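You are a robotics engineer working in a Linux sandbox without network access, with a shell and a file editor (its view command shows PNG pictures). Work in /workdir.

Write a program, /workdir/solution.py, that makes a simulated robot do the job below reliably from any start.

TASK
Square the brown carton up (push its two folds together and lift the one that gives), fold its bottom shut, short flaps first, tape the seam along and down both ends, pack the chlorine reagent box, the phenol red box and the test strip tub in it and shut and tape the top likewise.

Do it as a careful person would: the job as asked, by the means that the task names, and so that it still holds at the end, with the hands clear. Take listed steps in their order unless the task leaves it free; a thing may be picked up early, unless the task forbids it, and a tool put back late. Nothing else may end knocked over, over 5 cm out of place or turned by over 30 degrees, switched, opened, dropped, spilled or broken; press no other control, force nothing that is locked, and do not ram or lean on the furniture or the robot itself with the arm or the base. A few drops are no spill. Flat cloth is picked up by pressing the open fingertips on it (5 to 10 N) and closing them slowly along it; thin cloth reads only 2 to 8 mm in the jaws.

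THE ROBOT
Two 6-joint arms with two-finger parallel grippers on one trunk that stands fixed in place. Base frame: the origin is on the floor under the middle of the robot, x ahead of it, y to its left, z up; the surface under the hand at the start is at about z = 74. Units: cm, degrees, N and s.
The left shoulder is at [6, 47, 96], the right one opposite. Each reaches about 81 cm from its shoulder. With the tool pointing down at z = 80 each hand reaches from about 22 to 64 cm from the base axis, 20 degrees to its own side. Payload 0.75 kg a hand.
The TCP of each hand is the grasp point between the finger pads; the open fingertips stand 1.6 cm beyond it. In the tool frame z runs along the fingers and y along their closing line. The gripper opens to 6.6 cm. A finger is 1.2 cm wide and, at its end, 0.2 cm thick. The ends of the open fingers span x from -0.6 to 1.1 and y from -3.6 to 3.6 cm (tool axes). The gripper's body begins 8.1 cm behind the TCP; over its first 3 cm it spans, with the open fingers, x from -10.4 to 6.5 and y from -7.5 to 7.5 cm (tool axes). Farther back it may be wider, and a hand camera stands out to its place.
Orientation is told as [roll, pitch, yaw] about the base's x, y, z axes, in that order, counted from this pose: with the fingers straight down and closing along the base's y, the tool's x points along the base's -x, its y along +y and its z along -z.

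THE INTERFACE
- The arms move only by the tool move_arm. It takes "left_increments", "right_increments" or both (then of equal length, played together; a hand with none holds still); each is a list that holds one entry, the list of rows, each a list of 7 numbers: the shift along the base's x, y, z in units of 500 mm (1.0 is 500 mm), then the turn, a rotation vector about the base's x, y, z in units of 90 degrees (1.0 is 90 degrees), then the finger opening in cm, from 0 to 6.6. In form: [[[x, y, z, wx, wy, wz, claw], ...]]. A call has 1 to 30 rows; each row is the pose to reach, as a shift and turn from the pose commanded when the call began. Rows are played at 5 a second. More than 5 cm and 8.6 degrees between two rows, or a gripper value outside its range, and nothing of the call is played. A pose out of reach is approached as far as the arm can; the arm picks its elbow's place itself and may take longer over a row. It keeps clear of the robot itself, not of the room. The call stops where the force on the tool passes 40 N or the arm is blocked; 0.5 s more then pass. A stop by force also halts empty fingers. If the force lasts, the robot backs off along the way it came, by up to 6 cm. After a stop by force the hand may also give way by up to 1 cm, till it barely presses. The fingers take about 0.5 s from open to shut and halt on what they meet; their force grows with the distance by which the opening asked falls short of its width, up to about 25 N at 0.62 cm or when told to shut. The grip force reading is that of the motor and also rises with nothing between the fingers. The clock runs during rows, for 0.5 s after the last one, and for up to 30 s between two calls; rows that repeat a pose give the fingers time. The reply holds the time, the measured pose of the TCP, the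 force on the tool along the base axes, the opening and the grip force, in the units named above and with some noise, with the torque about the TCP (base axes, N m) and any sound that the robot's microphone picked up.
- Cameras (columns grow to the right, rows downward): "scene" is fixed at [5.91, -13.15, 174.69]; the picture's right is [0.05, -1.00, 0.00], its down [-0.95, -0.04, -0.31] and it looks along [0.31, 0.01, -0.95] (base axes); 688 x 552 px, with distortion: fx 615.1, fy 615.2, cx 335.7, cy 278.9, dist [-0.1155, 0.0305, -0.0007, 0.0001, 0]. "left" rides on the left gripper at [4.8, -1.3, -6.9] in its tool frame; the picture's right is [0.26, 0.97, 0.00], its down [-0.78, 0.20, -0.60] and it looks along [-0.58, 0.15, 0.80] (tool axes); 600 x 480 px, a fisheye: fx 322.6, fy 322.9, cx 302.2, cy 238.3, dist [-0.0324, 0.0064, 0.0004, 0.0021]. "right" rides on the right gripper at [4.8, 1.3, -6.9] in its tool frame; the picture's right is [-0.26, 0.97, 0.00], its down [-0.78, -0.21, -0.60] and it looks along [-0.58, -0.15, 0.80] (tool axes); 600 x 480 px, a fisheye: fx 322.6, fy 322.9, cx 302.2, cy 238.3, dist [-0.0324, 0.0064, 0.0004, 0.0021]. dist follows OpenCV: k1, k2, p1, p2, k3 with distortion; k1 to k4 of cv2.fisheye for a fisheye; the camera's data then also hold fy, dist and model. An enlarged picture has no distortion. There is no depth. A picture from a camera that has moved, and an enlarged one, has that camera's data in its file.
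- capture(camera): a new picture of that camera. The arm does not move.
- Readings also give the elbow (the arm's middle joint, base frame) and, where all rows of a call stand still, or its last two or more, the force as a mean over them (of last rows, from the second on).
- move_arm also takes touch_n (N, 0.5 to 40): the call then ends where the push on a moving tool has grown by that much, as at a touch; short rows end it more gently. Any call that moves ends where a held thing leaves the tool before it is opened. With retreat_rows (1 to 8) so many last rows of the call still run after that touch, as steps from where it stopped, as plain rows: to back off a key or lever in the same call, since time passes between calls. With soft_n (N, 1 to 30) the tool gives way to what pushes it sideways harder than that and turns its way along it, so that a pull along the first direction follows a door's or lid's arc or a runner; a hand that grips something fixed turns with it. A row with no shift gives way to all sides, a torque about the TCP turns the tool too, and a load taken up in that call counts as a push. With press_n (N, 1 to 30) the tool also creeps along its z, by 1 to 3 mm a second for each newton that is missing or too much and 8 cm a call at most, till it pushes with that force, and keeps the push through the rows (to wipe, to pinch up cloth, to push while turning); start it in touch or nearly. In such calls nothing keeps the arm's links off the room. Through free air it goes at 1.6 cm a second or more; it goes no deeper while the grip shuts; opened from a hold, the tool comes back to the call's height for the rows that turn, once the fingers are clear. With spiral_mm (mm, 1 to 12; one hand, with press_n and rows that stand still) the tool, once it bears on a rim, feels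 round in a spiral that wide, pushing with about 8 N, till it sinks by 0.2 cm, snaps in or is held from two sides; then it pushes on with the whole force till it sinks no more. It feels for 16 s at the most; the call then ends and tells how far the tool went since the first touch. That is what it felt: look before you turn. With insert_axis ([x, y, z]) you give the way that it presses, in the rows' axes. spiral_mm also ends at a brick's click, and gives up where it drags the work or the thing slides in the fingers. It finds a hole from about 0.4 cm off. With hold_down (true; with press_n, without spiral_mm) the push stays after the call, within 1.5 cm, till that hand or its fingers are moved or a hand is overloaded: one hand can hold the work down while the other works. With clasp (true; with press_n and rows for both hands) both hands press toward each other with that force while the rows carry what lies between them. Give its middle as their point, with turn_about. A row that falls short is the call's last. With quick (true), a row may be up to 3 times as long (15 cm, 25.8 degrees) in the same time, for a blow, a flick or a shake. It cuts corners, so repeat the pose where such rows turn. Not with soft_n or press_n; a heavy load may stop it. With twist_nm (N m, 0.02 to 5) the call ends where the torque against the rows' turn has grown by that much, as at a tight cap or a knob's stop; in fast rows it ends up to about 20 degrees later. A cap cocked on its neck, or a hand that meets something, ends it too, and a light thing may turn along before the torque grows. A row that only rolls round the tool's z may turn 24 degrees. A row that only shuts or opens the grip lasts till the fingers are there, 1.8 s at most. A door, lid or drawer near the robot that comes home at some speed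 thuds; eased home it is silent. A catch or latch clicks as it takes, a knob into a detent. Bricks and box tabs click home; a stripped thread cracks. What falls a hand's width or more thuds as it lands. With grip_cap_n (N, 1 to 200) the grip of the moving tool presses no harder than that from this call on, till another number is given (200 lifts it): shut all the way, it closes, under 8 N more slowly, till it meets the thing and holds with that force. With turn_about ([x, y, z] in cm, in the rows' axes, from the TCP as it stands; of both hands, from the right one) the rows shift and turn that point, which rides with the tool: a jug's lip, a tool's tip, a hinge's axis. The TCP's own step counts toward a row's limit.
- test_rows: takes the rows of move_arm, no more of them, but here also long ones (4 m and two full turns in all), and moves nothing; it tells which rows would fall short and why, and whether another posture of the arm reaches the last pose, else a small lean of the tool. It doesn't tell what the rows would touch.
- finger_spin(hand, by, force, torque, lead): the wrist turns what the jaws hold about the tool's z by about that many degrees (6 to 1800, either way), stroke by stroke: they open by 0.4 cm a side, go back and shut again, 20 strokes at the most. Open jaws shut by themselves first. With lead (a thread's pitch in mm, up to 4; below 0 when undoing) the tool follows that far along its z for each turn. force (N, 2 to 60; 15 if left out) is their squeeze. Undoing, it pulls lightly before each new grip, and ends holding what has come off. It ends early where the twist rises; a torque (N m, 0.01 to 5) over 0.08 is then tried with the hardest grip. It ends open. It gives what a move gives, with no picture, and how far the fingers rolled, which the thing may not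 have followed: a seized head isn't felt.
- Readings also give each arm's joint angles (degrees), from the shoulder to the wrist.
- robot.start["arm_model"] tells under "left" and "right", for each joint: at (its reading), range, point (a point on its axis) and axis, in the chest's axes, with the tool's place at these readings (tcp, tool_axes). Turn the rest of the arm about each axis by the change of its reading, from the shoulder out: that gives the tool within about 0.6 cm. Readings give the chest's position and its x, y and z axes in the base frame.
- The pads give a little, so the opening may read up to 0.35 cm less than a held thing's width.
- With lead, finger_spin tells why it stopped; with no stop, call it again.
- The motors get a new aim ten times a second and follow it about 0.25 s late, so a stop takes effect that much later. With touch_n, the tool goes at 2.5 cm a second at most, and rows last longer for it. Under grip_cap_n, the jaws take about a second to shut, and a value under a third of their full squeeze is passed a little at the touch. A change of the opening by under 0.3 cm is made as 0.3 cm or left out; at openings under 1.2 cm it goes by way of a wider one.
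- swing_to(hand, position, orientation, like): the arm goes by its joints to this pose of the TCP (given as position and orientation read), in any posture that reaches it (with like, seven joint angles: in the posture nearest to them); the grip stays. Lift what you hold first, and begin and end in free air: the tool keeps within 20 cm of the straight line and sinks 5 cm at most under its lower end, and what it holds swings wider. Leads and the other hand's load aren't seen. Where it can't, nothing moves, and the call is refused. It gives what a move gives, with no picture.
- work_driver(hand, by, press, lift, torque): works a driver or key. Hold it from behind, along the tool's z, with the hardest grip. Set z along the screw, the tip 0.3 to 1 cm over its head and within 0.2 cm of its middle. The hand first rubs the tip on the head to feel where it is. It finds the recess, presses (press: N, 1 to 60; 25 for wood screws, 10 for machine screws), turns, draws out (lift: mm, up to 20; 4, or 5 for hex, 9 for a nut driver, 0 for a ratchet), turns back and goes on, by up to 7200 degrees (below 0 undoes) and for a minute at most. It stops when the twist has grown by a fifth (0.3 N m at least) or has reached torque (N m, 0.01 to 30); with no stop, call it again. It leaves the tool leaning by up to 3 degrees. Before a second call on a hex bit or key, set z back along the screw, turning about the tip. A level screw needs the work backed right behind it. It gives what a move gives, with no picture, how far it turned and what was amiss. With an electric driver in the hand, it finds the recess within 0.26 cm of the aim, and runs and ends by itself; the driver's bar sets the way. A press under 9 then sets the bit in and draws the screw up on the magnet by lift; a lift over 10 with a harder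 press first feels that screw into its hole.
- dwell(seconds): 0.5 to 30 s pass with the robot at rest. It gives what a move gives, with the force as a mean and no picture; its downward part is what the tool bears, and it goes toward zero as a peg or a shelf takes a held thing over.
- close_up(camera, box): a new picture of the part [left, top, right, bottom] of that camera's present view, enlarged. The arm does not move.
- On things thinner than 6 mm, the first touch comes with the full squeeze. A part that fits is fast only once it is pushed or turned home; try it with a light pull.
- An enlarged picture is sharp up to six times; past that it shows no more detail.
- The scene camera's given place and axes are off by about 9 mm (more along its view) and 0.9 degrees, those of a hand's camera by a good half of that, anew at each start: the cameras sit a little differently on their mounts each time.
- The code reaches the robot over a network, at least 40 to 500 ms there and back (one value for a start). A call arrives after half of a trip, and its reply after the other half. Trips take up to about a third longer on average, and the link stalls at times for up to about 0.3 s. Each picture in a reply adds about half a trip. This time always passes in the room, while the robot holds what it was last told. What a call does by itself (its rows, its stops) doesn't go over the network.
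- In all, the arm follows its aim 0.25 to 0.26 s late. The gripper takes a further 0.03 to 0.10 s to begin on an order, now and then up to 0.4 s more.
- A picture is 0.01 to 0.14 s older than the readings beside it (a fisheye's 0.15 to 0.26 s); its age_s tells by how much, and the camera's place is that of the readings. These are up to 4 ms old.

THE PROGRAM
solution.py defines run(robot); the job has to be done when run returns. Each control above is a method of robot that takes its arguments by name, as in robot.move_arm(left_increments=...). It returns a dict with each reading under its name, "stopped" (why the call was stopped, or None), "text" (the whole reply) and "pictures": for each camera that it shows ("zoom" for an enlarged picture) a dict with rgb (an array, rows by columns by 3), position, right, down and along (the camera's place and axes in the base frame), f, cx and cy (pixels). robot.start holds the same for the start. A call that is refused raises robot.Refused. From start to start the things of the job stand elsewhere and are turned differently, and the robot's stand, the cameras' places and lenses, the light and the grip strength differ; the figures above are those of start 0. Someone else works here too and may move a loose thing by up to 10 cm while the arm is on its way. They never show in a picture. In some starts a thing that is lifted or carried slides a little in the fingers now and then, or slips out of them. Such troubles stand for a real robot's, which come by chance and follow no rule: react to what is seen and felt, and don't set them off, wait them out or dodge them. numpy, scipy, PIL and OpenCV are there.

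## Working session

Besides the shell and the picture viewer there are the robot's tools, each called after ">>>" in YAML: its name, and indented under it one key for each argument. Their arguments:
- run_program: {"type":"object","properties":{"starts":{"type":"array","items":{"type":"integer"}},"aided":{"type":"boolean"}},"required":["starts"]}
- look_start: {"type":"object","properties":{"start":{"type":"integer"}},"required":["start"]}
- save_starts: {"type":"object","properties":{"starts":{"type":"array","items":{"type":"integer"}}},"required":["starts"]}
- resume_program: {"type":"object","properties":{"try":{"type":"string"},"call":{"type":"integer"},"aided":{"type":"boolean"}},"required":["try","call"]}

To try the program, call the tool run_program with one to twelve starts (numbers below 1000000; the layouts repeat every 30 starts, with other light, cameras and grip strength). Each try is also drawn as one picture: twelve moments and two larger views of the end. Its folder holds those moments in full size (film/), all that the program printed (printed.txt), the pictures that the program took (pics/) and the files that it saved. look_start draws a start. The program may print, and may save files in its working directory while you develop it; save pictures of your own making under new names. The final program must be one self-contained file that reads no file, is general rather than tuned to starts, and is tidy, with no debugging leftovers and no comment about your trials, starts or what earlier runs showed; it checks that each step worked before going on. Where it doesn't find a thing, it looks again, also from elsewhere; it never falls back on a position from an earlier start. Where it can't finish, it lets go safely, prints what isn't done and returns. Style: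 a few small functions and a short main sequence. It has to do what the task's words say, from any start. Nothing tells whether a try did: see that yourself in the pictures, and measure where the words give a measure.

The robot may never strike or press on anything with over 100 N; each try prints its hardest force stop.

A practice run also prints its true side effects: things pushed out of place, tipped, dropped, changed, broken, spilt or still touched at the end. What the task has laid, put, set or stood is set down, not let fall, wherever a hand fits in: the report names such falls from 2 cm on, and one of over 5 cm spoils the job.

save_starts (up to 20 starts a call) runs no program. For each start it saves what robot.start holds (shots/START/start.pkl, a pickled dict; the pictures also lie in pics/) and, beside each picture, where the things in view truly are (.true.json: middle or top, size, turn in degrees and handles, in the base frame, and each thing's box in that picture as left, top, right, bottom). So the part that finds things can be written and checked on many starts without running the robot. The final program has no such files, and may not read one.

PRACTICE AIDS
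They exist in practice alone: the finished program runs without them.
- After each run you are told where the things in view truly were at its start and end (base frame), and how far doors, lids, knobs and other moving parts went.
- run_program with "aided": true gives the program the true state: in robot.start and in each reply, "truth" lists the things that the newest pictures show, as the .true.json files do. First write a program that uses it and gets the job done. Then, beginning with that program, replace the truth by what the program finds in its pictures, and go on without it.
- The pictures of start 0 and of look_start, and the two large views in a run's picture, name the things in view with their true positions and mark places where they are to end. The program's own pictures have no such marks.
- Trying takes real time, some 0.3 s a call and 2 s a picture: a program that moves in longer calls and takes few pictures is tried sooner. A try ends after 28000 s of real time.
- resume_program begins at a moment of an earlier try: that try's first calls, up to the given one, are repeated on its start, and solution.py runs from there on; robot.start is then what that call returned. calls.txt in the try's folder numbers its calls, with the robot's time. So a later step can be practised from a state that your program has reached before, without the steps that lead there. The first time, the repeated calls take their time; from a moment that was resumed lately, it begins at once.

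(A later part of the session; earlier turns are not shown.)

```bash
cd /workdir; ls; wc -l core.py see.py dbg.py x.py; cat core.py
```

```text
an10.py
an11.py
an12.py
an13.py
an14.py
an15.py
an4.py
an5.py
an6.py
an7.py
an8.py
an9.py
core.py
dbg.py
dev.py
dry.py
e20.py
e21.py
e22.py
e23.py
e24.py
e25.py
e26.py
e27.py
e28.py
e29.py
e30.py
e31.py
e32.py
e33.py
e34.py
e35.py
e36.py
e37.py
e38.py
e39.py
e40.py
e41.py
e42.py
e43.py
e44.py
kin.py
lib.py
mk.py
mk.sh
mont.py
off.py
old
pics
runs
see.py
shots
solution.py
start0
tab.py
v
x.py
  295 core.py
   82 see.py
   70 dbg.py
  144 x.py
  591 total
"""Square a carton up, shut and tape its bottom, pack three things, shut and tape its top.

Lengths are in cm and angles in degrees; poses are (position, rotation matrix) in the base frame.
"""
import cv2
import numpy as np
from scipy import ndimage, optimize
from scipy.spatial.transform import Rotation

X, Y, Z = np.eye(3)
DOWN = np.diag([-1.0, 1.0, -1.0])
TABLE = 74.0
OPEN = 6.6


class Trouble(Exception):
    """A step did not work."""


# ---------------------------------------------------------------- geometry

def vec(*parts):
    return np.array(parts, float)


def unit(v):
    return np.asarray(v, float) / np.linalg.norm(v)


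def cos(angle):
    return np.cos(np.radians(angle))


def sin(angle):
    return np.sin(np.radians(angle))


def wrap(angle, period=360):
    return (angle + period / 2) % period - period / 2


def heading(v):
    return np.degrees(np.arctan2(v[1], v[0]))


def rot(axis, angle):
    return Rotation.from_rotvec(unit(axis) * angle, degrees=True).as_matrix()


def rotvec(R):
    return Rotation.from_matrix(R).as_rotvec(degrees=True)


def frame(z, x=None, y=None):
    """Axes with the given z and, as nearly as can be, the given x or y."""
    z = unit(z)
    y = unit(np.cross(z, x if y is None else np.cross(y, z)))
    return np.column_stack([np.cross(y, z), y, z])


def between(a, b, share):
    """The pose that lies this share of the way from a to b."""
    turn = Rotation.from_rotvec(rotvec(b[1] @ a[1].T) * share, degrees=True).as_matrix()
    return a[0] + (b[0] - a[0]) * share, turn @ a[1]


# ---------------------------------------------------------------- arms

UPPER, FORE, HAND, CRANK = 30.58, 30.0, 19.97, 11.24
JOINT_RANGE = np.array([[-175, 175], [-104, 70], [2, 178], [-175, 175], [-105, 126], [-175, 175]])
STIFFNESS = np.array([90.0, 300, 235, 70, 180, 13])  # N m a radian
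TOOL = np.array([[0.0, 0, 1], [0, 1, 0], [-1, 0, 0]])


def excess(q, margin=3):
    """By how much joint angles pass their range."""
    return np.maximum(0, np.maximum(JOINT_RANGE[:, 0] + margin - q, q - JOINT_RANGE[:, 1] + margin)).sum()


class Arm:
    """One arm: its kinematics, its readings, and the lag of its soft joints."""

    def __init__(self, name, reply):
        self.name = name
        self.side = 1 if name == "left" else -1
        self.shoulder = vec(6, 47 * self.side, 96)
        self.grip = OPEN
        self.push, self.tip = np.zeros(3), vec(0, 0, 1.6)  # the force to exert, and where on the tool
        self.load, self.load_at = 0.0, np.zeros(3)  # the weight carried, and where on the tool
        self.read(reply)
        self.lagging = vec(0, -0.7, -0.1, 0, 0, 0)
        self.rebase()
        self.command = self.pose_at(self.joints - self.lag(self.joints))

    def read(self, reply):
        self.p = vec(*reply[self.name + "_position"])
        self.R = Rotation.from_euler("xyz", reply[self.name + "_orientation"], degrees=True).as_matrix() @ DOWN
        self.q = np.delete(reply[self.name + "_joint angles"], 2)
        self.force = vec(*reply.get(self.name + "_mean force", reply[self.name + "_force"]))
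        self.torque = vec(*reply[self.name + "_ft_torque"])
        self.width = reply[self.name + "_grip_width"]

    def rebase(self):
        """Take the measured pose as the one wanted."""
        self.aim = (self.p, self.R)
        self.joints = self.solve(self.aim, self.q)
        self.turning_point = self.joints.copy()
        self.trim = np.zeros(6)

    def pose_at(self, q):
        R = rot(Z, -self.side * q[0]) @ rot(Y, q[1])
        wrist = self.shoulder + R @ vec(sin(CRANK), 0, cos(CRANK)) * UPPER
        R = R @ rot(Y, q[2] - 90)
        wrist = wrist + R[:, 0] * FORE
        R = R @ rot(X, -self.side * q[3]) @ rot(Y, q[4]) @ rot(X, -self.side * q[5]) @ TOOL
        return wrist + R[:, 2] * HAND, R

    def solve(self, pose, near=None):
        """The joints for a pose, with the elbow up and the wrist bent forward."""
        p, R = pose
        d = p - R[:, 2] * HAND - self.shoulder
        reach, span = np.hypot(d[0], d[1]), np.linalg.norm(d)
        bend = np.arccos(np.clip((UPPER ** 2 + span ** 2 - FORE ** 2) / (2 * UPPER * span), -1, 1))
        upper = heading((reach, d[2])) + np.degrees(bend)
        fore = heading((reach - UPPER * cos(upper), d[2] - UPPER * sin(upper)))
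        wrist = (rot(Z, heading(d)) @ rot(Y, -fore)).T @ R @ TOOL.T
        a, b, c = Rotation.from_matrix(wrist).as_euler("XYX", degrees=True)
        s = -self.side
        return vec(s * heading(d), 90 - CRANK - upper, CRANK + upper - fore, s * a, b, s * c)

    def reaches(self, pose):
        q = self.solve(pose, self.joints)
        return not excess(q) and np.linalg.norm(self.pose_at(q)[0] - pose[0]) < 0.05

    def lag(self, q):
        """How far the joints rest from their command, through gravity and friction."""
        elbow = cos(q[1] + q[2] - 90)
        shoulder = elbow + 1.58 * sin(q[1] + CRANK)
        sag = vec(0, 0.53 * shoulder, 0.38 * elbow, 0, 0, 0)
        friction = vec(0.12, 0.39 * shoulder + 0.09, 0.36 * elbow + 0.1, 0.14, 0.14, 0.14)
        return sag + friction * self.lagging

    def give(self, q, force, at):
        """How far the command must lead the joints for this point of the tool to exert a force."""
        points = [p + R @ at for p, R in map(self.pose_at, q + np.vstack([np.zeros(6), np.eye(6) * 0.1]))]
        torque = (np.array(points[1:]) - points[0]) @ force / 100 / np.radians(0.1)
        return np.degrees(torque / STIFFNESS)

    def lead(self, pose):
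        """The command that brings the tool to this pose, coming from the last one."""
        q = self.solve(pose, self.joints)
        step = wrap(q - self.turning_point)
        moved = np.abs(step) > 0.06
        self.lagging = np.where(moved, -np.sign(step), self.lagging)
        self.turning_point = np.where(moved, q, self.turning_point)
        self.trim = self.trim * np.exp(-np.abs(wrap(q - self.joints)) / 15)
        self.aim, self.joints = pose, q
        strain = sum(self.give(q, force, at) for force, at in ((self.push, self.tip), (Z * self.load, self.load_at))
                     if force.any())
        return self.pose_at(q - self.lag(q) + self.trim + strain)

    def correct(self):
        """Make the next command take up what the joints still lack."""
        lack = wrap(self.joints - self.solve((self.p, self.R), self.joints))
        off = np.abs(lack) > 0.08
        same_way = np.sign(lack) == -self.lagging
        self.trim = np.clip(self.trim + np.where(off, np.where(same_way, lack, 0.4 * lack), 0), -2, 2)
        self.lagging = np.where(off, -np.sign(lack), self.lagging)

    def resync(self):
        """After a long move in free air, put what is amiss down to the reckoning of the command."""
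        self.command = (self.command[0] + self.error, self.R @ self.aim[1].T @ self.command[1])

    def rows_to(self, p=None, R=None, grip=None, speed=3.0, start=None):
        """Evenly spaced (position, axes, grip) rows to a pose; what is left out stays."""
        p0, R0, grip0 = start or (*self.aim, self.grip)
        goal = (p0 if p is None else np.asarray(p, float), R0 if R is None else R)
        turn = np.linalg.norm(rotvec(goal[1] @ R0.T))
        n = int(np.ceil(max(0.5, np.linalg.norm(goal[0] - p0) / speed, turn / min(6, 4 * speed))))
        return [(*between((p0, R0), goal, (i + 1) / n), grip0 if grip is None else grip) for i in range(n)]

    def rows_round(self, p, R, grip=None, speed=3.0):
        """Rows to a pose that turn the wrist's joints evenly, while the TCP goes straight."""
        goal = self.solve((np.asarray(p, float), R), self.joints)
        n = int(np.ceil(max(1, np.linalg.norm(p - self.aim[0]) / speed, np.linalg.norm(goal - self.joints) / 5)))
        shares = np.arange(1, n + 1)[:, None] / n
        return [(self.aim[0] + (p - self.aim[0]) * share, self.pose_at(self.joints + (goal - self.joints) * share)[1],
                 self.grip if grip is None else grip) for share in shares]

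    def rows_through(self, stations, speed=3.0):
        rows = []
        for station in stations:
            rows += self.rows_to(*station, speed=speed, start=rows[-1] if rows else None)
        return rows

    @property
    def error(self):
        return self.p - self.aim[0]


class Rig:
    """The robot: both arms and the cameras."""

    def __init__(self, robot):
        self.robot = robot
        self.left, self.right = self.arms = Arm("left", robot.start), Arm("right", robot.start)

    def take(self, reply):
        if "left_position" in reply:
            for arm in self.arms:
                arm.read(reply)
        return reply

    def play(self, tracks, hold=0, push=None, **options):
        """Play rows of one or both arms together, while their pushes change evenly. False if stopped."""
        n = max(len(rows) for rows in tracks.values())
        pushes = {arm: np.linspace(arm.push, (push or {}).get(arm, arm.push), n + 1)[1:] for arm in tracks}
        tracks = {arm: [rows[min(len(rows) - 1, i)] for i in range(n + hold)] for arm, rows in tracks.items()}
        for first in range(0, n + hold, 30):
            call = {}
            for arm, rows in tracks.items():
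                p0, R0 = arm.command
                steps = []
                for i, (p, R, arm.grip) in enumerate(rows[first:first + 30], first):
                    arm.push = pushes[arm][min(i, n - 1)]
                    arm.command = arm.lead((p, R))
                    steps.append([*(arm.command[0] - p0) / 50, *rotvec(arm.command[1] @ R0.T) / 90, arm.grip])
                call[arm.name + "_increments"] = [np.array(steps).tolist()]
            if self.take(self.robot.move_arm(**call, **options))["stopped"]:
                for arm in tracks:
                    arm.rebase()
                    arm.command = arm.aim
                return False
        return True

    def go(self, arm, p=None, R=None, grip=None, speed=3.0, push=None, **options):
        push = None if push is None else {arm: push}
        return self.play({arm: arm.rows_to(p, R, grip, speed)}, push=push, **options)

    def swing(self, arm, p, R, grip=None, speed=3.0, **options):
        return self.play({arm: arm.rows_round(p, R, grip, speed)}, **options)

    def shift(self, arm, by, **options):
        return self.go(arm, arm.aim[0] + by, **options)

    def via(self, arm, *stations, speed=3.0, **options):
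        return self.play({arm: arm.rows_through(stations, speed)}, **options)

    def bear(self, arm, force, most=5.0):
        """Advance the tool's tip along a force till it exerts it. False if it met nothing."""
        way, start = unit(force), arm.aim[0]
        while (arm.aim[0] - start) @ way < most:
            self.go(arm, push=force, hold=2)
            ahead = (arm.p + arm.R @ arm.tip - arm.aim[0] - arm.aim[1] @ arm.tip) @ way
            arm.aim = (arm.aim[0] + way * ahead, arm.aim[1])
            if ahead < 0.1:
                return True
        return False

    def settle(self, *arms, within=0.12):
        """In free air, bring the measured poses to the wanted ones."""
        for _ in range(3):
            off = [arm for arm in arms if np.linalg.norm(arm.error) > within]
            if not off:
                return
            for arm in off:
                arm.correct()
            self.play({arm: arm.rows_to() for arm in off}, hold=1)

    def look(self, camera):
        return self.take(self.robot.capture(camera=camera))["pictures"][camera]

    def zoom(self, camera, box):
        return self.take(self.robot.close_up(camera=camera, box=[int(b) for b in box]))["pictures"]["zoom"]


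# ---------------------------------------------------------------- cameras

def project(cam, points):
    """Pixels of base-frame points."""
    x, y, z = ((np.atleast_2d(points) - cam["position"]) @ np.array([cam["right"], cam["down"], cam["along"]]).T).T
    k = cam.get("dist")
    if cam.get("model") == "fisheye":
        r = np.hypot(x, y) + 1e-9
        t = np.arctan2(r, z)
        t = t * (1 + k[0] * t ** 2 + k[1] * t ** 4 + k[2] * t ** 6 + k[3] * t ** 8)
        u, v = x / r * t, y / r * t
    else:
        u, v = x / z, y / z
        if cam.get("model"):
            r2 = np.minimum(u * u + v * v, 1.5)
            g = 1 + k[0] * r2 + k[1] * r2 ** 2 + k[4] * r2 ** 3
            u, v = (u * g + 2 * k[2] * u * v + k[3] * (r2 + 2 * u * u),
                    v * g + k[2] * (r2 + 2 * v * v) + 2 * k[3] * u * v)
    return np.column_stack([cam["f"] * u + cam["cx"], cam.get("fy", cam["f"]) * v + cam["cy"]])
```

```bash
cd /workdir; cat see.py dbg.py x.py mk.py
```

```text
def inside(cam, pixels, margin=2):
    rows, columns = cam["rgb"].shape[:2]
    return ((pixels >= margin) & (pixels < vec(columns, rows) - 1 - margin)).all(-1)


def sample(image, pixels):
    """The image's values at an array of pixels (rows x columns x 2)."""
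    pixels = pixels.astype(np.float32)
    return cv2.remap(image, pixels[..., 0], pixels[..., 1], cv2.INTER_LINEAR, borderMode=cv2.BORDER_CONSTANT)


def balanced(cam):
    """The picture's colours as shares of those of the bare table."""
    rgb = cv2.GaussianBlur(cam["rgb"].astype(np.float32), (0, 0), 0.8)
    x, y = np.meshgrid(np.arange(21, 58.0), np.arange(-65, 28.0))
    pixels = project(cam, np.column_stack([x.ravel(), y.ravel(), np.full(x.size, TABLE)]))
    seen = sample(rgb, pixels[None, inside(cam, pixels)])[0]
    seen = seen[seen.max(1) < 250]
    pale = seen[seen.min(1) > 0.6 * np.percentile(seen.min(1), 90)]
    return rgb / np.median(pale, axis=0)


def card_map(colours):
    """Above 0 on card, below 0 on the pale table, and not a number on the dark robot."""
    r, g, b = np.moveaxis(colours, -1, 0)
    score = (r - b) / (r + b + 0.15) - 0.17
    dark = ((colours.max(-1) < 0.33) & (score < 0)).astype(np.uint8)
    robot = cv2.dilate(cv2.erode(dark, np.ones((9, 9))), np.ones((15, 15)))
    return np.where(robot > 0, np.nan, score).astype(np.float32)


CORNERS = np.array([[i, j, k] for i in (0, 1) for j in (0, 1) for k in (0, 1)], float)
EDGES = np.array([[i, j] for i in range(8) for j in range(i) if np.abs(CORNERS[i] - CORNERS[j]).sum() == 1])
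SHARES = np.linspace(0, 1, 13)


def block(origin, a, b, c):
    """The corners of a block, from one of them and its three edges."""
    return origin + CORNERS @ np.array([a, b, c])


def edge_points(blocks):
    ends = np.asarray(blocks)[:, EDGES]
    return ends[:, :, :1] + (ends[:, :, 1:] - ends[:, :, :1]) * SHARES[:, None]


def silhouette(cam, points):
    """The blocks as a mask, and the pixels of their edge points."""
    pixels = project(cam, points.reshape(-1, 3)).reshape(*points.shape[:-1], 2)
    mask = np.zeros(cam["rgb"].shape[:2], np.uint8)
    for one in pixels:
        hull = cv2.convexHull((np.clip(one.reshape(-1, 2), -3000, 3000) * 16).astype(np.int32))
        cv2.fillConvexPoly(mask, hull, 255, shift=4)
    return mask, pixels


def match_outline(cam, score, points, reach):
    """For edge points on the silhouette: their indices, outward normals and the nearest border of the score."""
    mask, pixels = silhouette(cam, points)
    along = np.gradient(pixels, axis=2)
    along[:, :, [0, -1]] = 0
    along, pixels = along.reshape(-1, 2), pixels.reshape(-1, 2)
    step = np.linalg.norm(along, axis=1)
    normals = along[:, ::-1] * (1, -1) / (step[:, None] + 1e-9)
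    sides = sample(mask, pixels[:, None] + normals[:, None] * vec(-2, 2)[:, None]) / 255
    normals *= np.sign(sides[:, :1] - sides[:, 1:])
    index = np.flatnonzero((np.ptp(sides, axis=1) > 0.8) & (step > 1.5) & inside(cam, pixels, 4))
    if not index.size:
        return index, normals[index], pixels[index], 0
    steps = np.arange(-reach - 2, reach + 3)
    lines = pixels[index, None] + normals[index, None] * steps[:, None]
    profile = np.where(inside(cam, lines), sample(score, lines), np.nan)
    before, after = profile[:, 2:-3], profile[:, 3:-2]
    border = (before > 0) & (after <= 0) & (profile[:, :-5] > 0) & (profile[:, 5:] < 0)
    offsets = np.where(border, steps[2:-3] + before / np.where(border, before - after, 1), np.inf)
    offset = offsets[np.arange(len(index)), np.abs(offsets).argmin(1)]
    found = np.isfinite(offset)
    visible = np.isfinite(profile[:, reach:reach + 5]).all(1).sum()
    index = index[found]
    return index, normals[index], pixels[index] + normals[index] * offset[found, None], visible

# ---- dev helpers
import pickle, copy, base64
from PIL import Image
np.set_printoptions(precision=2,suppress=True,linewidth=170)
class Dev(Rig):
    def __init__(s,robot):
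        s.last=robot.start
        if 'left_position' not in s.last: s.last=robot.dwell(seconds=0.5); robot.start=s.last
        Rig.__init__(s,robot); s.truth=s.last.get('truth') or []; s.mem={}; s.log={}; s.base=0; s.shots=0
        if 'STATE' in globals():
            l,r,s.mem,s.base=pickle.loads(base64.b64decode(STATE))
            s.left.__dict__.update(l); s.right.__dict__.update(r); Rig.take(s,s.last)
        s.known=s.mem.setdefault('known',{}); s.known.update({t['name']:t for t in s.truth})
    @property
    def n(s): return s.base+s.robot._n-1
    def note(s):
        s.log[s.n]=pickle.dumps((s.left.__dict__,s.right.__dict__,s.mem,s.n))
    def dump(s): pickle.dump(s.log,open('state.pkl','wb'))
    def take(s,r):
        Rig.take(s,r)
        if 'left_position' in r: s.last=r
        if 'truth' in r: s.truth=r['truth']; s.mem.setdefault('known',{}).update({t['name']:t for t in s.truth})
        if r.get('stopped'): print(f'[{s.n}] STOP',r['stopped'][:150])
        elif 'short' in r.get('text','') : print(f'[{s.n}] TEXT',[l[:300] for l in r['text'].split('\n') if 'short' in l])
        s.note(); return r
    def play(s,*a,**k):
        for arm,rows in a[0].items():
            q=arm.joints
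            for p,R,g in rows:
                q=arm.solve((p,R),q)
                if np.any(q<JOINT_RANGE[:,0]+1) or np.any(q>JOINT_RANGE[:,1]-1) or np.linalg.norm(arm.pose_at(q)[0]-p)>0.1:
                    raise Exception(f'unreachable {arm.name} {p} {q}')
        ok=Rig.play(s,*a,**k); s.note(); return ok
    def snap(s,c,name=None,at=None,half=90):
        p=s.look(c)
        if at is not None:
            u,v=project(p,np.array(at,float))[0]; H,W=p['rgb'].shape[:2]; hv=half*H/W
            u=np.clip(u,half,W-half); v=np.clip(v,hv,H-hv); p=s.zoom(c,[u-half,v-hv,u+half,v+hv])
        if name is None: name=f'a{s.shots:02d}'; s.shots+=1
        s.save(p,name); return p
    def save(s,p,name):
        Image.fromarray(p['rgb']).save(name+'.png')
        pickle.dump(dict(pic=p,last={k:v for k,v in s.last.items() if k!='pictures'},truth=s.truth,n=s.n),open(name+'.pkl','wb'))
    def thing(s,n):
        for t in s.truth:
            if t['name']==n: return t
    def wait(s,t=0.5): return s.take(s.robot.dwell(seconds=t))
    def line(s,tag='',*arms):
        o=f'[{s.n}] {tag}'
        for a in arms: o+=f" {a.name[0].upper()}{a.p.round(1)} e{a.error.round(2)} F{a.force.round(0)}"+(f" w{a.width}" if a.grip<6.6 else '')
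        t=s.thing('brown carton')
        if t: o+=f" C{t['centre']} y{t['yaw']:.0f} t{t['tilt']}"
        fl={}
        for t in s.truth:
            n=t['name'].split()
            if n[0]=='brown' and 'now' in t:
                k=''.join(w[0] for w in n[2:]); fl['W' if k[1]=='w' else k[:2]]=180-t['now'] if k=='bw' else t['now']
        o+=' '+' '.join(f'{k}={v:.0f}' for k,v in sorted(fl.items()) if abs(v)>0.7)
        print(' '.join(o.split()).replace('[ ','[').replace('. ',' ').replace('.]',']'))
    def cpose(s):
        t=s.known['brown carton']; return np.array(t['centre']),rot(Z,t['yaw']+90)
    def test(s,a,p,R,tag=''):
        p0,R_=a.command
        r=s.robot.test_rows(**{a.name+'_increments':[[[*map(float,(np.array(p)-p0)/50),*map(float,rotvec(R@R_.T)/90),float(a.grip)]]]})
        print('test',tag,np.array(p).round(1),r['text'][:200])
def run(robot):
    b=Dev(robot)
    try: main(b,b.left,b.right)
    finally: b.dump()
def press(b,a,d,step=0.35,n=10,lag=0.35):
    """advance till the tool lags by this much more"""
    e0=-a.error@d
    for k in range(n):
        b.shift(a,d*step,hold=1,speed=1)
        if -a.error@d-e0>lag: return True
    return False
def carry(b,a,name,to,yaw=None):
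    t=b.known[name]; y=wrap(t['yaw'],180) if 'box' in name else 0; P=np.array(t['centre']); P[2]=76.3
    b.via(a,(P+Z*12,rot(Z,y)@DOWN,OPEN),(P+Z*4,)); b.go(a,P,speed=1.5,hold=1); b.line('at',a)
    b.go(a,grip=0,hold=4,grip_cap_n=10); b.line('shut',a)
    T=vec(*to,76.3)
    b.via(a,(P+Z*9,),(T+Z*9,rot(Z,y if yaw is None else yaw)@DOWN),(T+Z*2,)); b.go(a,T,speed=1,hold=1)
    b.go(a,grip=OPEN,hold=2,grip_cap_n=200); b.shift(a,Z*12)
def drag(b,Ct,yt,at=(0,-12,0)):
    R=b.right; C,Rz=b.cpose(); P=C+Rz@at
    b.go(R,[P[0],P[1],82],Rz@DOWN,OPEN); b.go(R,[P[0],P[1],76.8],hold=1); press(b,R,-Z); b.line('press',R)
    for k in range(3):
        C,Rz=b.cpose(); dR=rot(Z,yt+90)@Rz.T; p,Q=R.aim
        b.go(R,p+(np.r_[Ct,74.2]+dR@(R.p-C)-R.p)*[1,1,0],dR@Q,speed=1.2,hold=1); b.line('drag',R)
    b.go(R,R.p*[1,1,0]+Z*R.aim[0][2],R.R); b.shift(R,Z*6)
def clasp_pose(a,P,Rz,t,dip,half):
    Q=Rz@rot(X,a.side*dip)@rot(Y,t)@frame(-a.side*Y,x=-Z)
    return P+Rz[:,1]*a.side*(half+0.6*sin(dip))-Q@[0.2,0,1.6],Q
def both(b,f,speed=2.0,grip=None,hold=1,**k):
    rows={a:a.rows_to(*f(a),grip=grip,speed=speed) for a in b.arms}
    n=max(len(r) for r in rows.values())
    rows={a:[(*between(a.aim,r[-1][:2],(i+1)/n),r[-1][2]) for i in range(n)] for a,r in rows.items()}
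    return b.play(rows,hold=hold,**k)
def sweep(b,f,n,hold=1,**k):
    return b.play({a:[(*f(a,(i+1)/n),a.grip) for i in range(n)] for a in b.arms},hold=hold,**k)
def stand(b,along=False):
    """centre on the table and axes of the standing carton"""
    l,r=b.known['brown carton left wall']['centre'],b.known['brown carton right wall']['centre']
    l,r=np.array(l),np.array(r); M=(l+r)/2; M[2]=74; d=l-r
    if d[1]<0 and not along: d=-d
    if along:
        d=rot(Z,90)@d
        if d[1]<0: d=-d
    return M,rot(Z,heading(d)-90)
def track(b,f,steps,gain=0.7,mask=(1,1,1),off=None,cap=3.5):
    off=off or {a:np.zeros(3) for a in b.arms}
    for s in steps:
        both(b,lambda a:(f(a,*s)[0]+off[a],f(a,*s)[1]),speed=1)
        for a in b.arms: off[a]=np.clip(off[a]+gain*(f(a,*s)[0]-a.p)*mask,-cap,cap)
        b.line(str(s)+' '+str((L_:=b.left).p-f(L_,*s)[0])+str(b.right.p-f(b.right,*s)[0]))
    return off
ROLLER=vec(13.75,-4.65,0.1)
def gunR(move,a):
    c,s=cos(a),sin(a); x=-c*Z-s*move; y=-c*move+s*Z
    return np.column_stack([x,y,np.cross(x,y)])
GT=np.column_stack([-Z,Y,X])   # tool axes in the gun frame
def gunpose(b,P,Rg,tilt=0):
    return P+Rg@(b.mem['grip']-ROLLER),Rg@rot(Y,tilt)@GT
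def takegun(b):
    R=b.right
    b.go(R,[42,-55,100],DOWN,OPEN); R.resync(); b.look('right')
    g=b.thing('blue tape gun'); Rg=rot(Z,g['yaw']); G=np.array(g['centre']); P=G+Rg@[-10.5,-1.7,-0.5]
    b.via(R,(P+Z*12,Rg@DOWN),(P+Z*3,)); b.go(R,P,speed=1,hold=1); b.settle(R)
    b.go(R,grip=0,hold=3,grip_cap_n=200)
    b.via(R,*[(P+Rg@[25*(1-cos(a)),0,25*sin(a)+1],) for a in (15,30,45,60)],speed=1.5)
    b.shift(R,Z*10,hold=2); b.go(R,hold=5,grip_cap_n=12); b.go(R,hold=5,grip_cap_n=200)
    b.mem['grip']=vec(-11.9,-1.7,-1.3); b.mem['home']=P,Rg
def gline(b,tag=''):
    g=b.thing('blue tape gun'); R=b.right; o=''
    Rg=R.R@(rot(Y,b.mem.get('tilt',0))@GT).T
    if g:
        o=f"c{(Rg.T@(np.array(g['centre'])-R.p)+b.mem['grip']).round(1)}"
    b.line(f"{tag} {o} ro{(R.p+Rg@(ROLLER-b.mem['grip'])).round(1)}",R)
def gmeas(b):
    """true gun centre in the frame of the wanted gun"""
    g=b.thing('blue tape gun'); R=b.right; Rg=R.R@(rot(Y,b.mem.get('tilt',0))@GT).T
    c=Rg.T@(np.array(g['centre'])-R.p)+b.mem['grip']
    h=Rg.T@(np.array(g['handles'][0])-R.p)+b.mem['grip'] if 'handles' in g else None
    return c,h
def others(b):
    print([ {k:v for k,v in t.items() if k not in('box',)} for t in b.truth if not any(n in t['name'] for n in ('brown carton','box','tub','leaflet'))])
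def gfit(b,tag=''):
    b.look('right'); R=b.right; g=b.thing('blue tape gun')
    c=R.R.T@(np.array(g['centre'])-R.p); h=R.R.T@(np.array(g['handles'][0])-R.p) if 'handles' in g else c*0
    d=c-h
    print(f"[{b.n}] {tag} c{c.round(1)} h{h.round(1)} pitch {np.degrees(np.arctan2(d[2],-d[0])):.0f} side {np.degrees(np.arctan2(d[1],np.hypot(d[0],d[2]))):.0f} w{R.width} F{R.force.round(0)} e{R.error.round(1)} tilt{g['tilt']}")
def gtrue(b):
    """true roller centre in the tool frame, and gun axes in the tool frame (hinge about tool y assumed)"""
    R=b.right; g=b.thing('blue tape gun'); c=R.R.T@(np.array(g['centre'])-R.p); h=R.R.T@(np.array(g['handles'][0])-R.p)
    d=unit(c-h); n=unit(np.cross(d,Y)); n=n if n[2]<0 or abs(n[2])<0.2 else -n
    x=rot(n,-11)@d; y=np.cross(n,x)
    if y[1]<0: y,n=-y,-n; x=rot(n,-11)@d; y=np.cross(n,x)
    G=np.column_stack([x,y,n]); return c+G@ROLLER,G
def gP(b,s,z,lean,y=0):
    M,Rz=b.mem['M']; w,u,_=Rz.T; ro,G=b.mem['ro']
    Rt=gunR(-w,lean)@G.T; return M*[1,1,0]+w*s+u*y+Z*z-Rt@ro,Rt
def gl(b,tag=''):
    R=b.right; t=b.last['text']; snd=[l for l in t.split('\n') if 'sound' in l.lower() or 'heard' in l.lower()]
    b.line(f"{tag} {snd or ''} ro{(R.p+R.R@b.mem['ro'][0]).round(1)}",R)
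def takegun2(b,gx=-8.5):
    R=b.right
    b.swing(R,vec(42,-55,100),DOWN,OPEN); R.resync(); b.look('right')
    g=b.known['blue tape gun']; Rg=rot(Z,g['yaw']); G=np.array(g['centre']); P=G+Rg@[gx,-1.7,-0.7]
    b.via(R,(P+Z*12,Rg@DOWN),(P+Z*4,)); b.settle(R); b.go(R,P,speed=1,hold=1); b.settle(R)
    b.go(R,grip=0,hold=3,grip_cap_n=200); r=15-gx
    b.via(R,*[(P+Rg@[r*(1-cos(a)),0,r*sin(a)+1],) for a in (15,30,45)],speed=1.5)
    R.load=4.4; b.shift(R,Z*14,hold=2); b.mem['home']=P,Rg
def retrue(b,tag=''):
    b.look('right'); ro,G=gtrue(b); b.mem['ro']=ro,G; b.right.tip=ro; R=b.right
    print(f"[{b.n}] {tag} tip{ro.round(1)} pitch {np.degrees(np.arcsin(G[2,0])):.0f} inplane {np.degrees(np.arcsin(G[1,0])):.0f} true roller {(R.p+R.R@ro).round(1)} tilt {b.known['blue tape gun']['tilt']}")
def gS(b):
    M,Rz=b.mem['M']; R=b.right; v=Rz.T@(R.aim[0]+R.aim[1]@R.tip-M*[1,1,0]); return v[0],v[2]
def gl(b,tag=''):
    R=b.right; M,Rz=b.mem['M']; t=b.last['text']; snd=[l for l in t.split('\n') if 'heard' in l.lower()]
    b.line(f"{tag} {snd or ''} ro{(Rz.T@(R.p+R.R@R.tip-M*[1,1,0])).round(1)}",R)
def gP(b,s,z,lean,y=0,side=0):
    M,Rz=b.mem['M']; w,u,_=Rz.T; ro,G=b.mem['ro']
    Rt=gunR(-w,lean)@rot(Y,side or b.mem.get('side',0) or 1e-6)@G.T; return M*[1,1,0]+w*s+u*y+Z*z-Rt@ro,Rt
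def ears(b):
    if hasattr(b,'heard'): return
    b.heard=[]; t=b.take
    def take(r):
        b.heard+=[f'{b.n}:'+l[7:] for l in r.get('text','').split('\n') if l.startswith('heard')]; return t(r)
    b.take=take
def gl(b,tag=''):
    R=b.right; M,Rz=b.mem['M']; ears(b); h=b.heard[:]; b.heard.clear()
    print(f"[{b.n}] {tag} {h or ''} ro{(Rz.T@(R.p+R.R@R.tip-M*[1,1,0])).round(1)} F{R.force.round(0)} w{R.width}")
def gG(b,s,z,le,y=0,speed=1.0,**k):
    """move the roller straight"""
    R=b.right; p1,R1=gP(b,s,z,le,y); a=(R.aim[0]+R.aim[1]@R.tip,R.aim[1]); c=(p1+R1@R.tip,R1)
    n=int(np.ceil(max(0.5,np.linalg.norm(c[0]-a[0])/speed,np.linalg.norm(rotvec(R1@a[1].T))/min(5,4*speed))))
    rows=[between(a,c,(i+1)/n) for i in range(n)]; push=k.pop('push',None)
    return b.play({R:[(p-Q@R.tip,Q,R.grip) for p,Q in rows]},push=None if push is None else {R:push},**k)
def lookfar(b):
    L=b.left; M,Rz=b.mem['M']; w,u,_=Rz.T
    b.go(L,push=0*Z); b.via(L,(L.aim[0]+Z*4,),(L.aim[0]+Z*8+u*20,))
    b.swing(L,vec(51,13,93),frame(vec(-0.2,-1,-0.5),x=X+Z*0.5),hold=1); b.snap('left',at=[47.9,-1,89],half=70)
def lookpose(a,T,z,roll,dist):
    """tool pointing along z, its camera looking at T"""
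    Q=frame(z,x=-X if z[2]<-0.5 else Z)@rot(Z,roll); d=Q@unit([-0.25,0.08*a.side,1])
    return T-d*dist-Q@[4.8,-1.3*a.side,-6.9],Q
def pathok(a,p,Q):
    q=a.joints
    for pp,QQ,_ in a.rows_round(p,Q):
        n=a.solve((pp,QQ))
        if not a.reaches((pp,QQ)) or np.abs(n-q).max()>14 or n[4]<12: return False
        q=n
    return True
#!/usr/bin/env python3
import sys,pickle,base64,glob
a=sys.argv[1:]; st=''
if a[0]=='-r':
    d=glob.glob(f'/workdir/runs/{a[1]}*')[0]; log=pickle.load(open(d+'/state.pkl','rb'))
    st='STATE=%r\n'%base64.b64encode(log[int(a[2])]); a=a[3:]
open('/workdir/solution.py','w').write(''.join(open('/workdir/'+f).read() for f in ['core.py']+a[:-1]+['dbg.py',a[-1]])+st)
import subprocess
print(subprocess.run(['python3','/workdir/dry.py']+(sys.argv[2:4] if st else []),capture_output=True,text=True).stderr[-500:] or 'dry ok')
```

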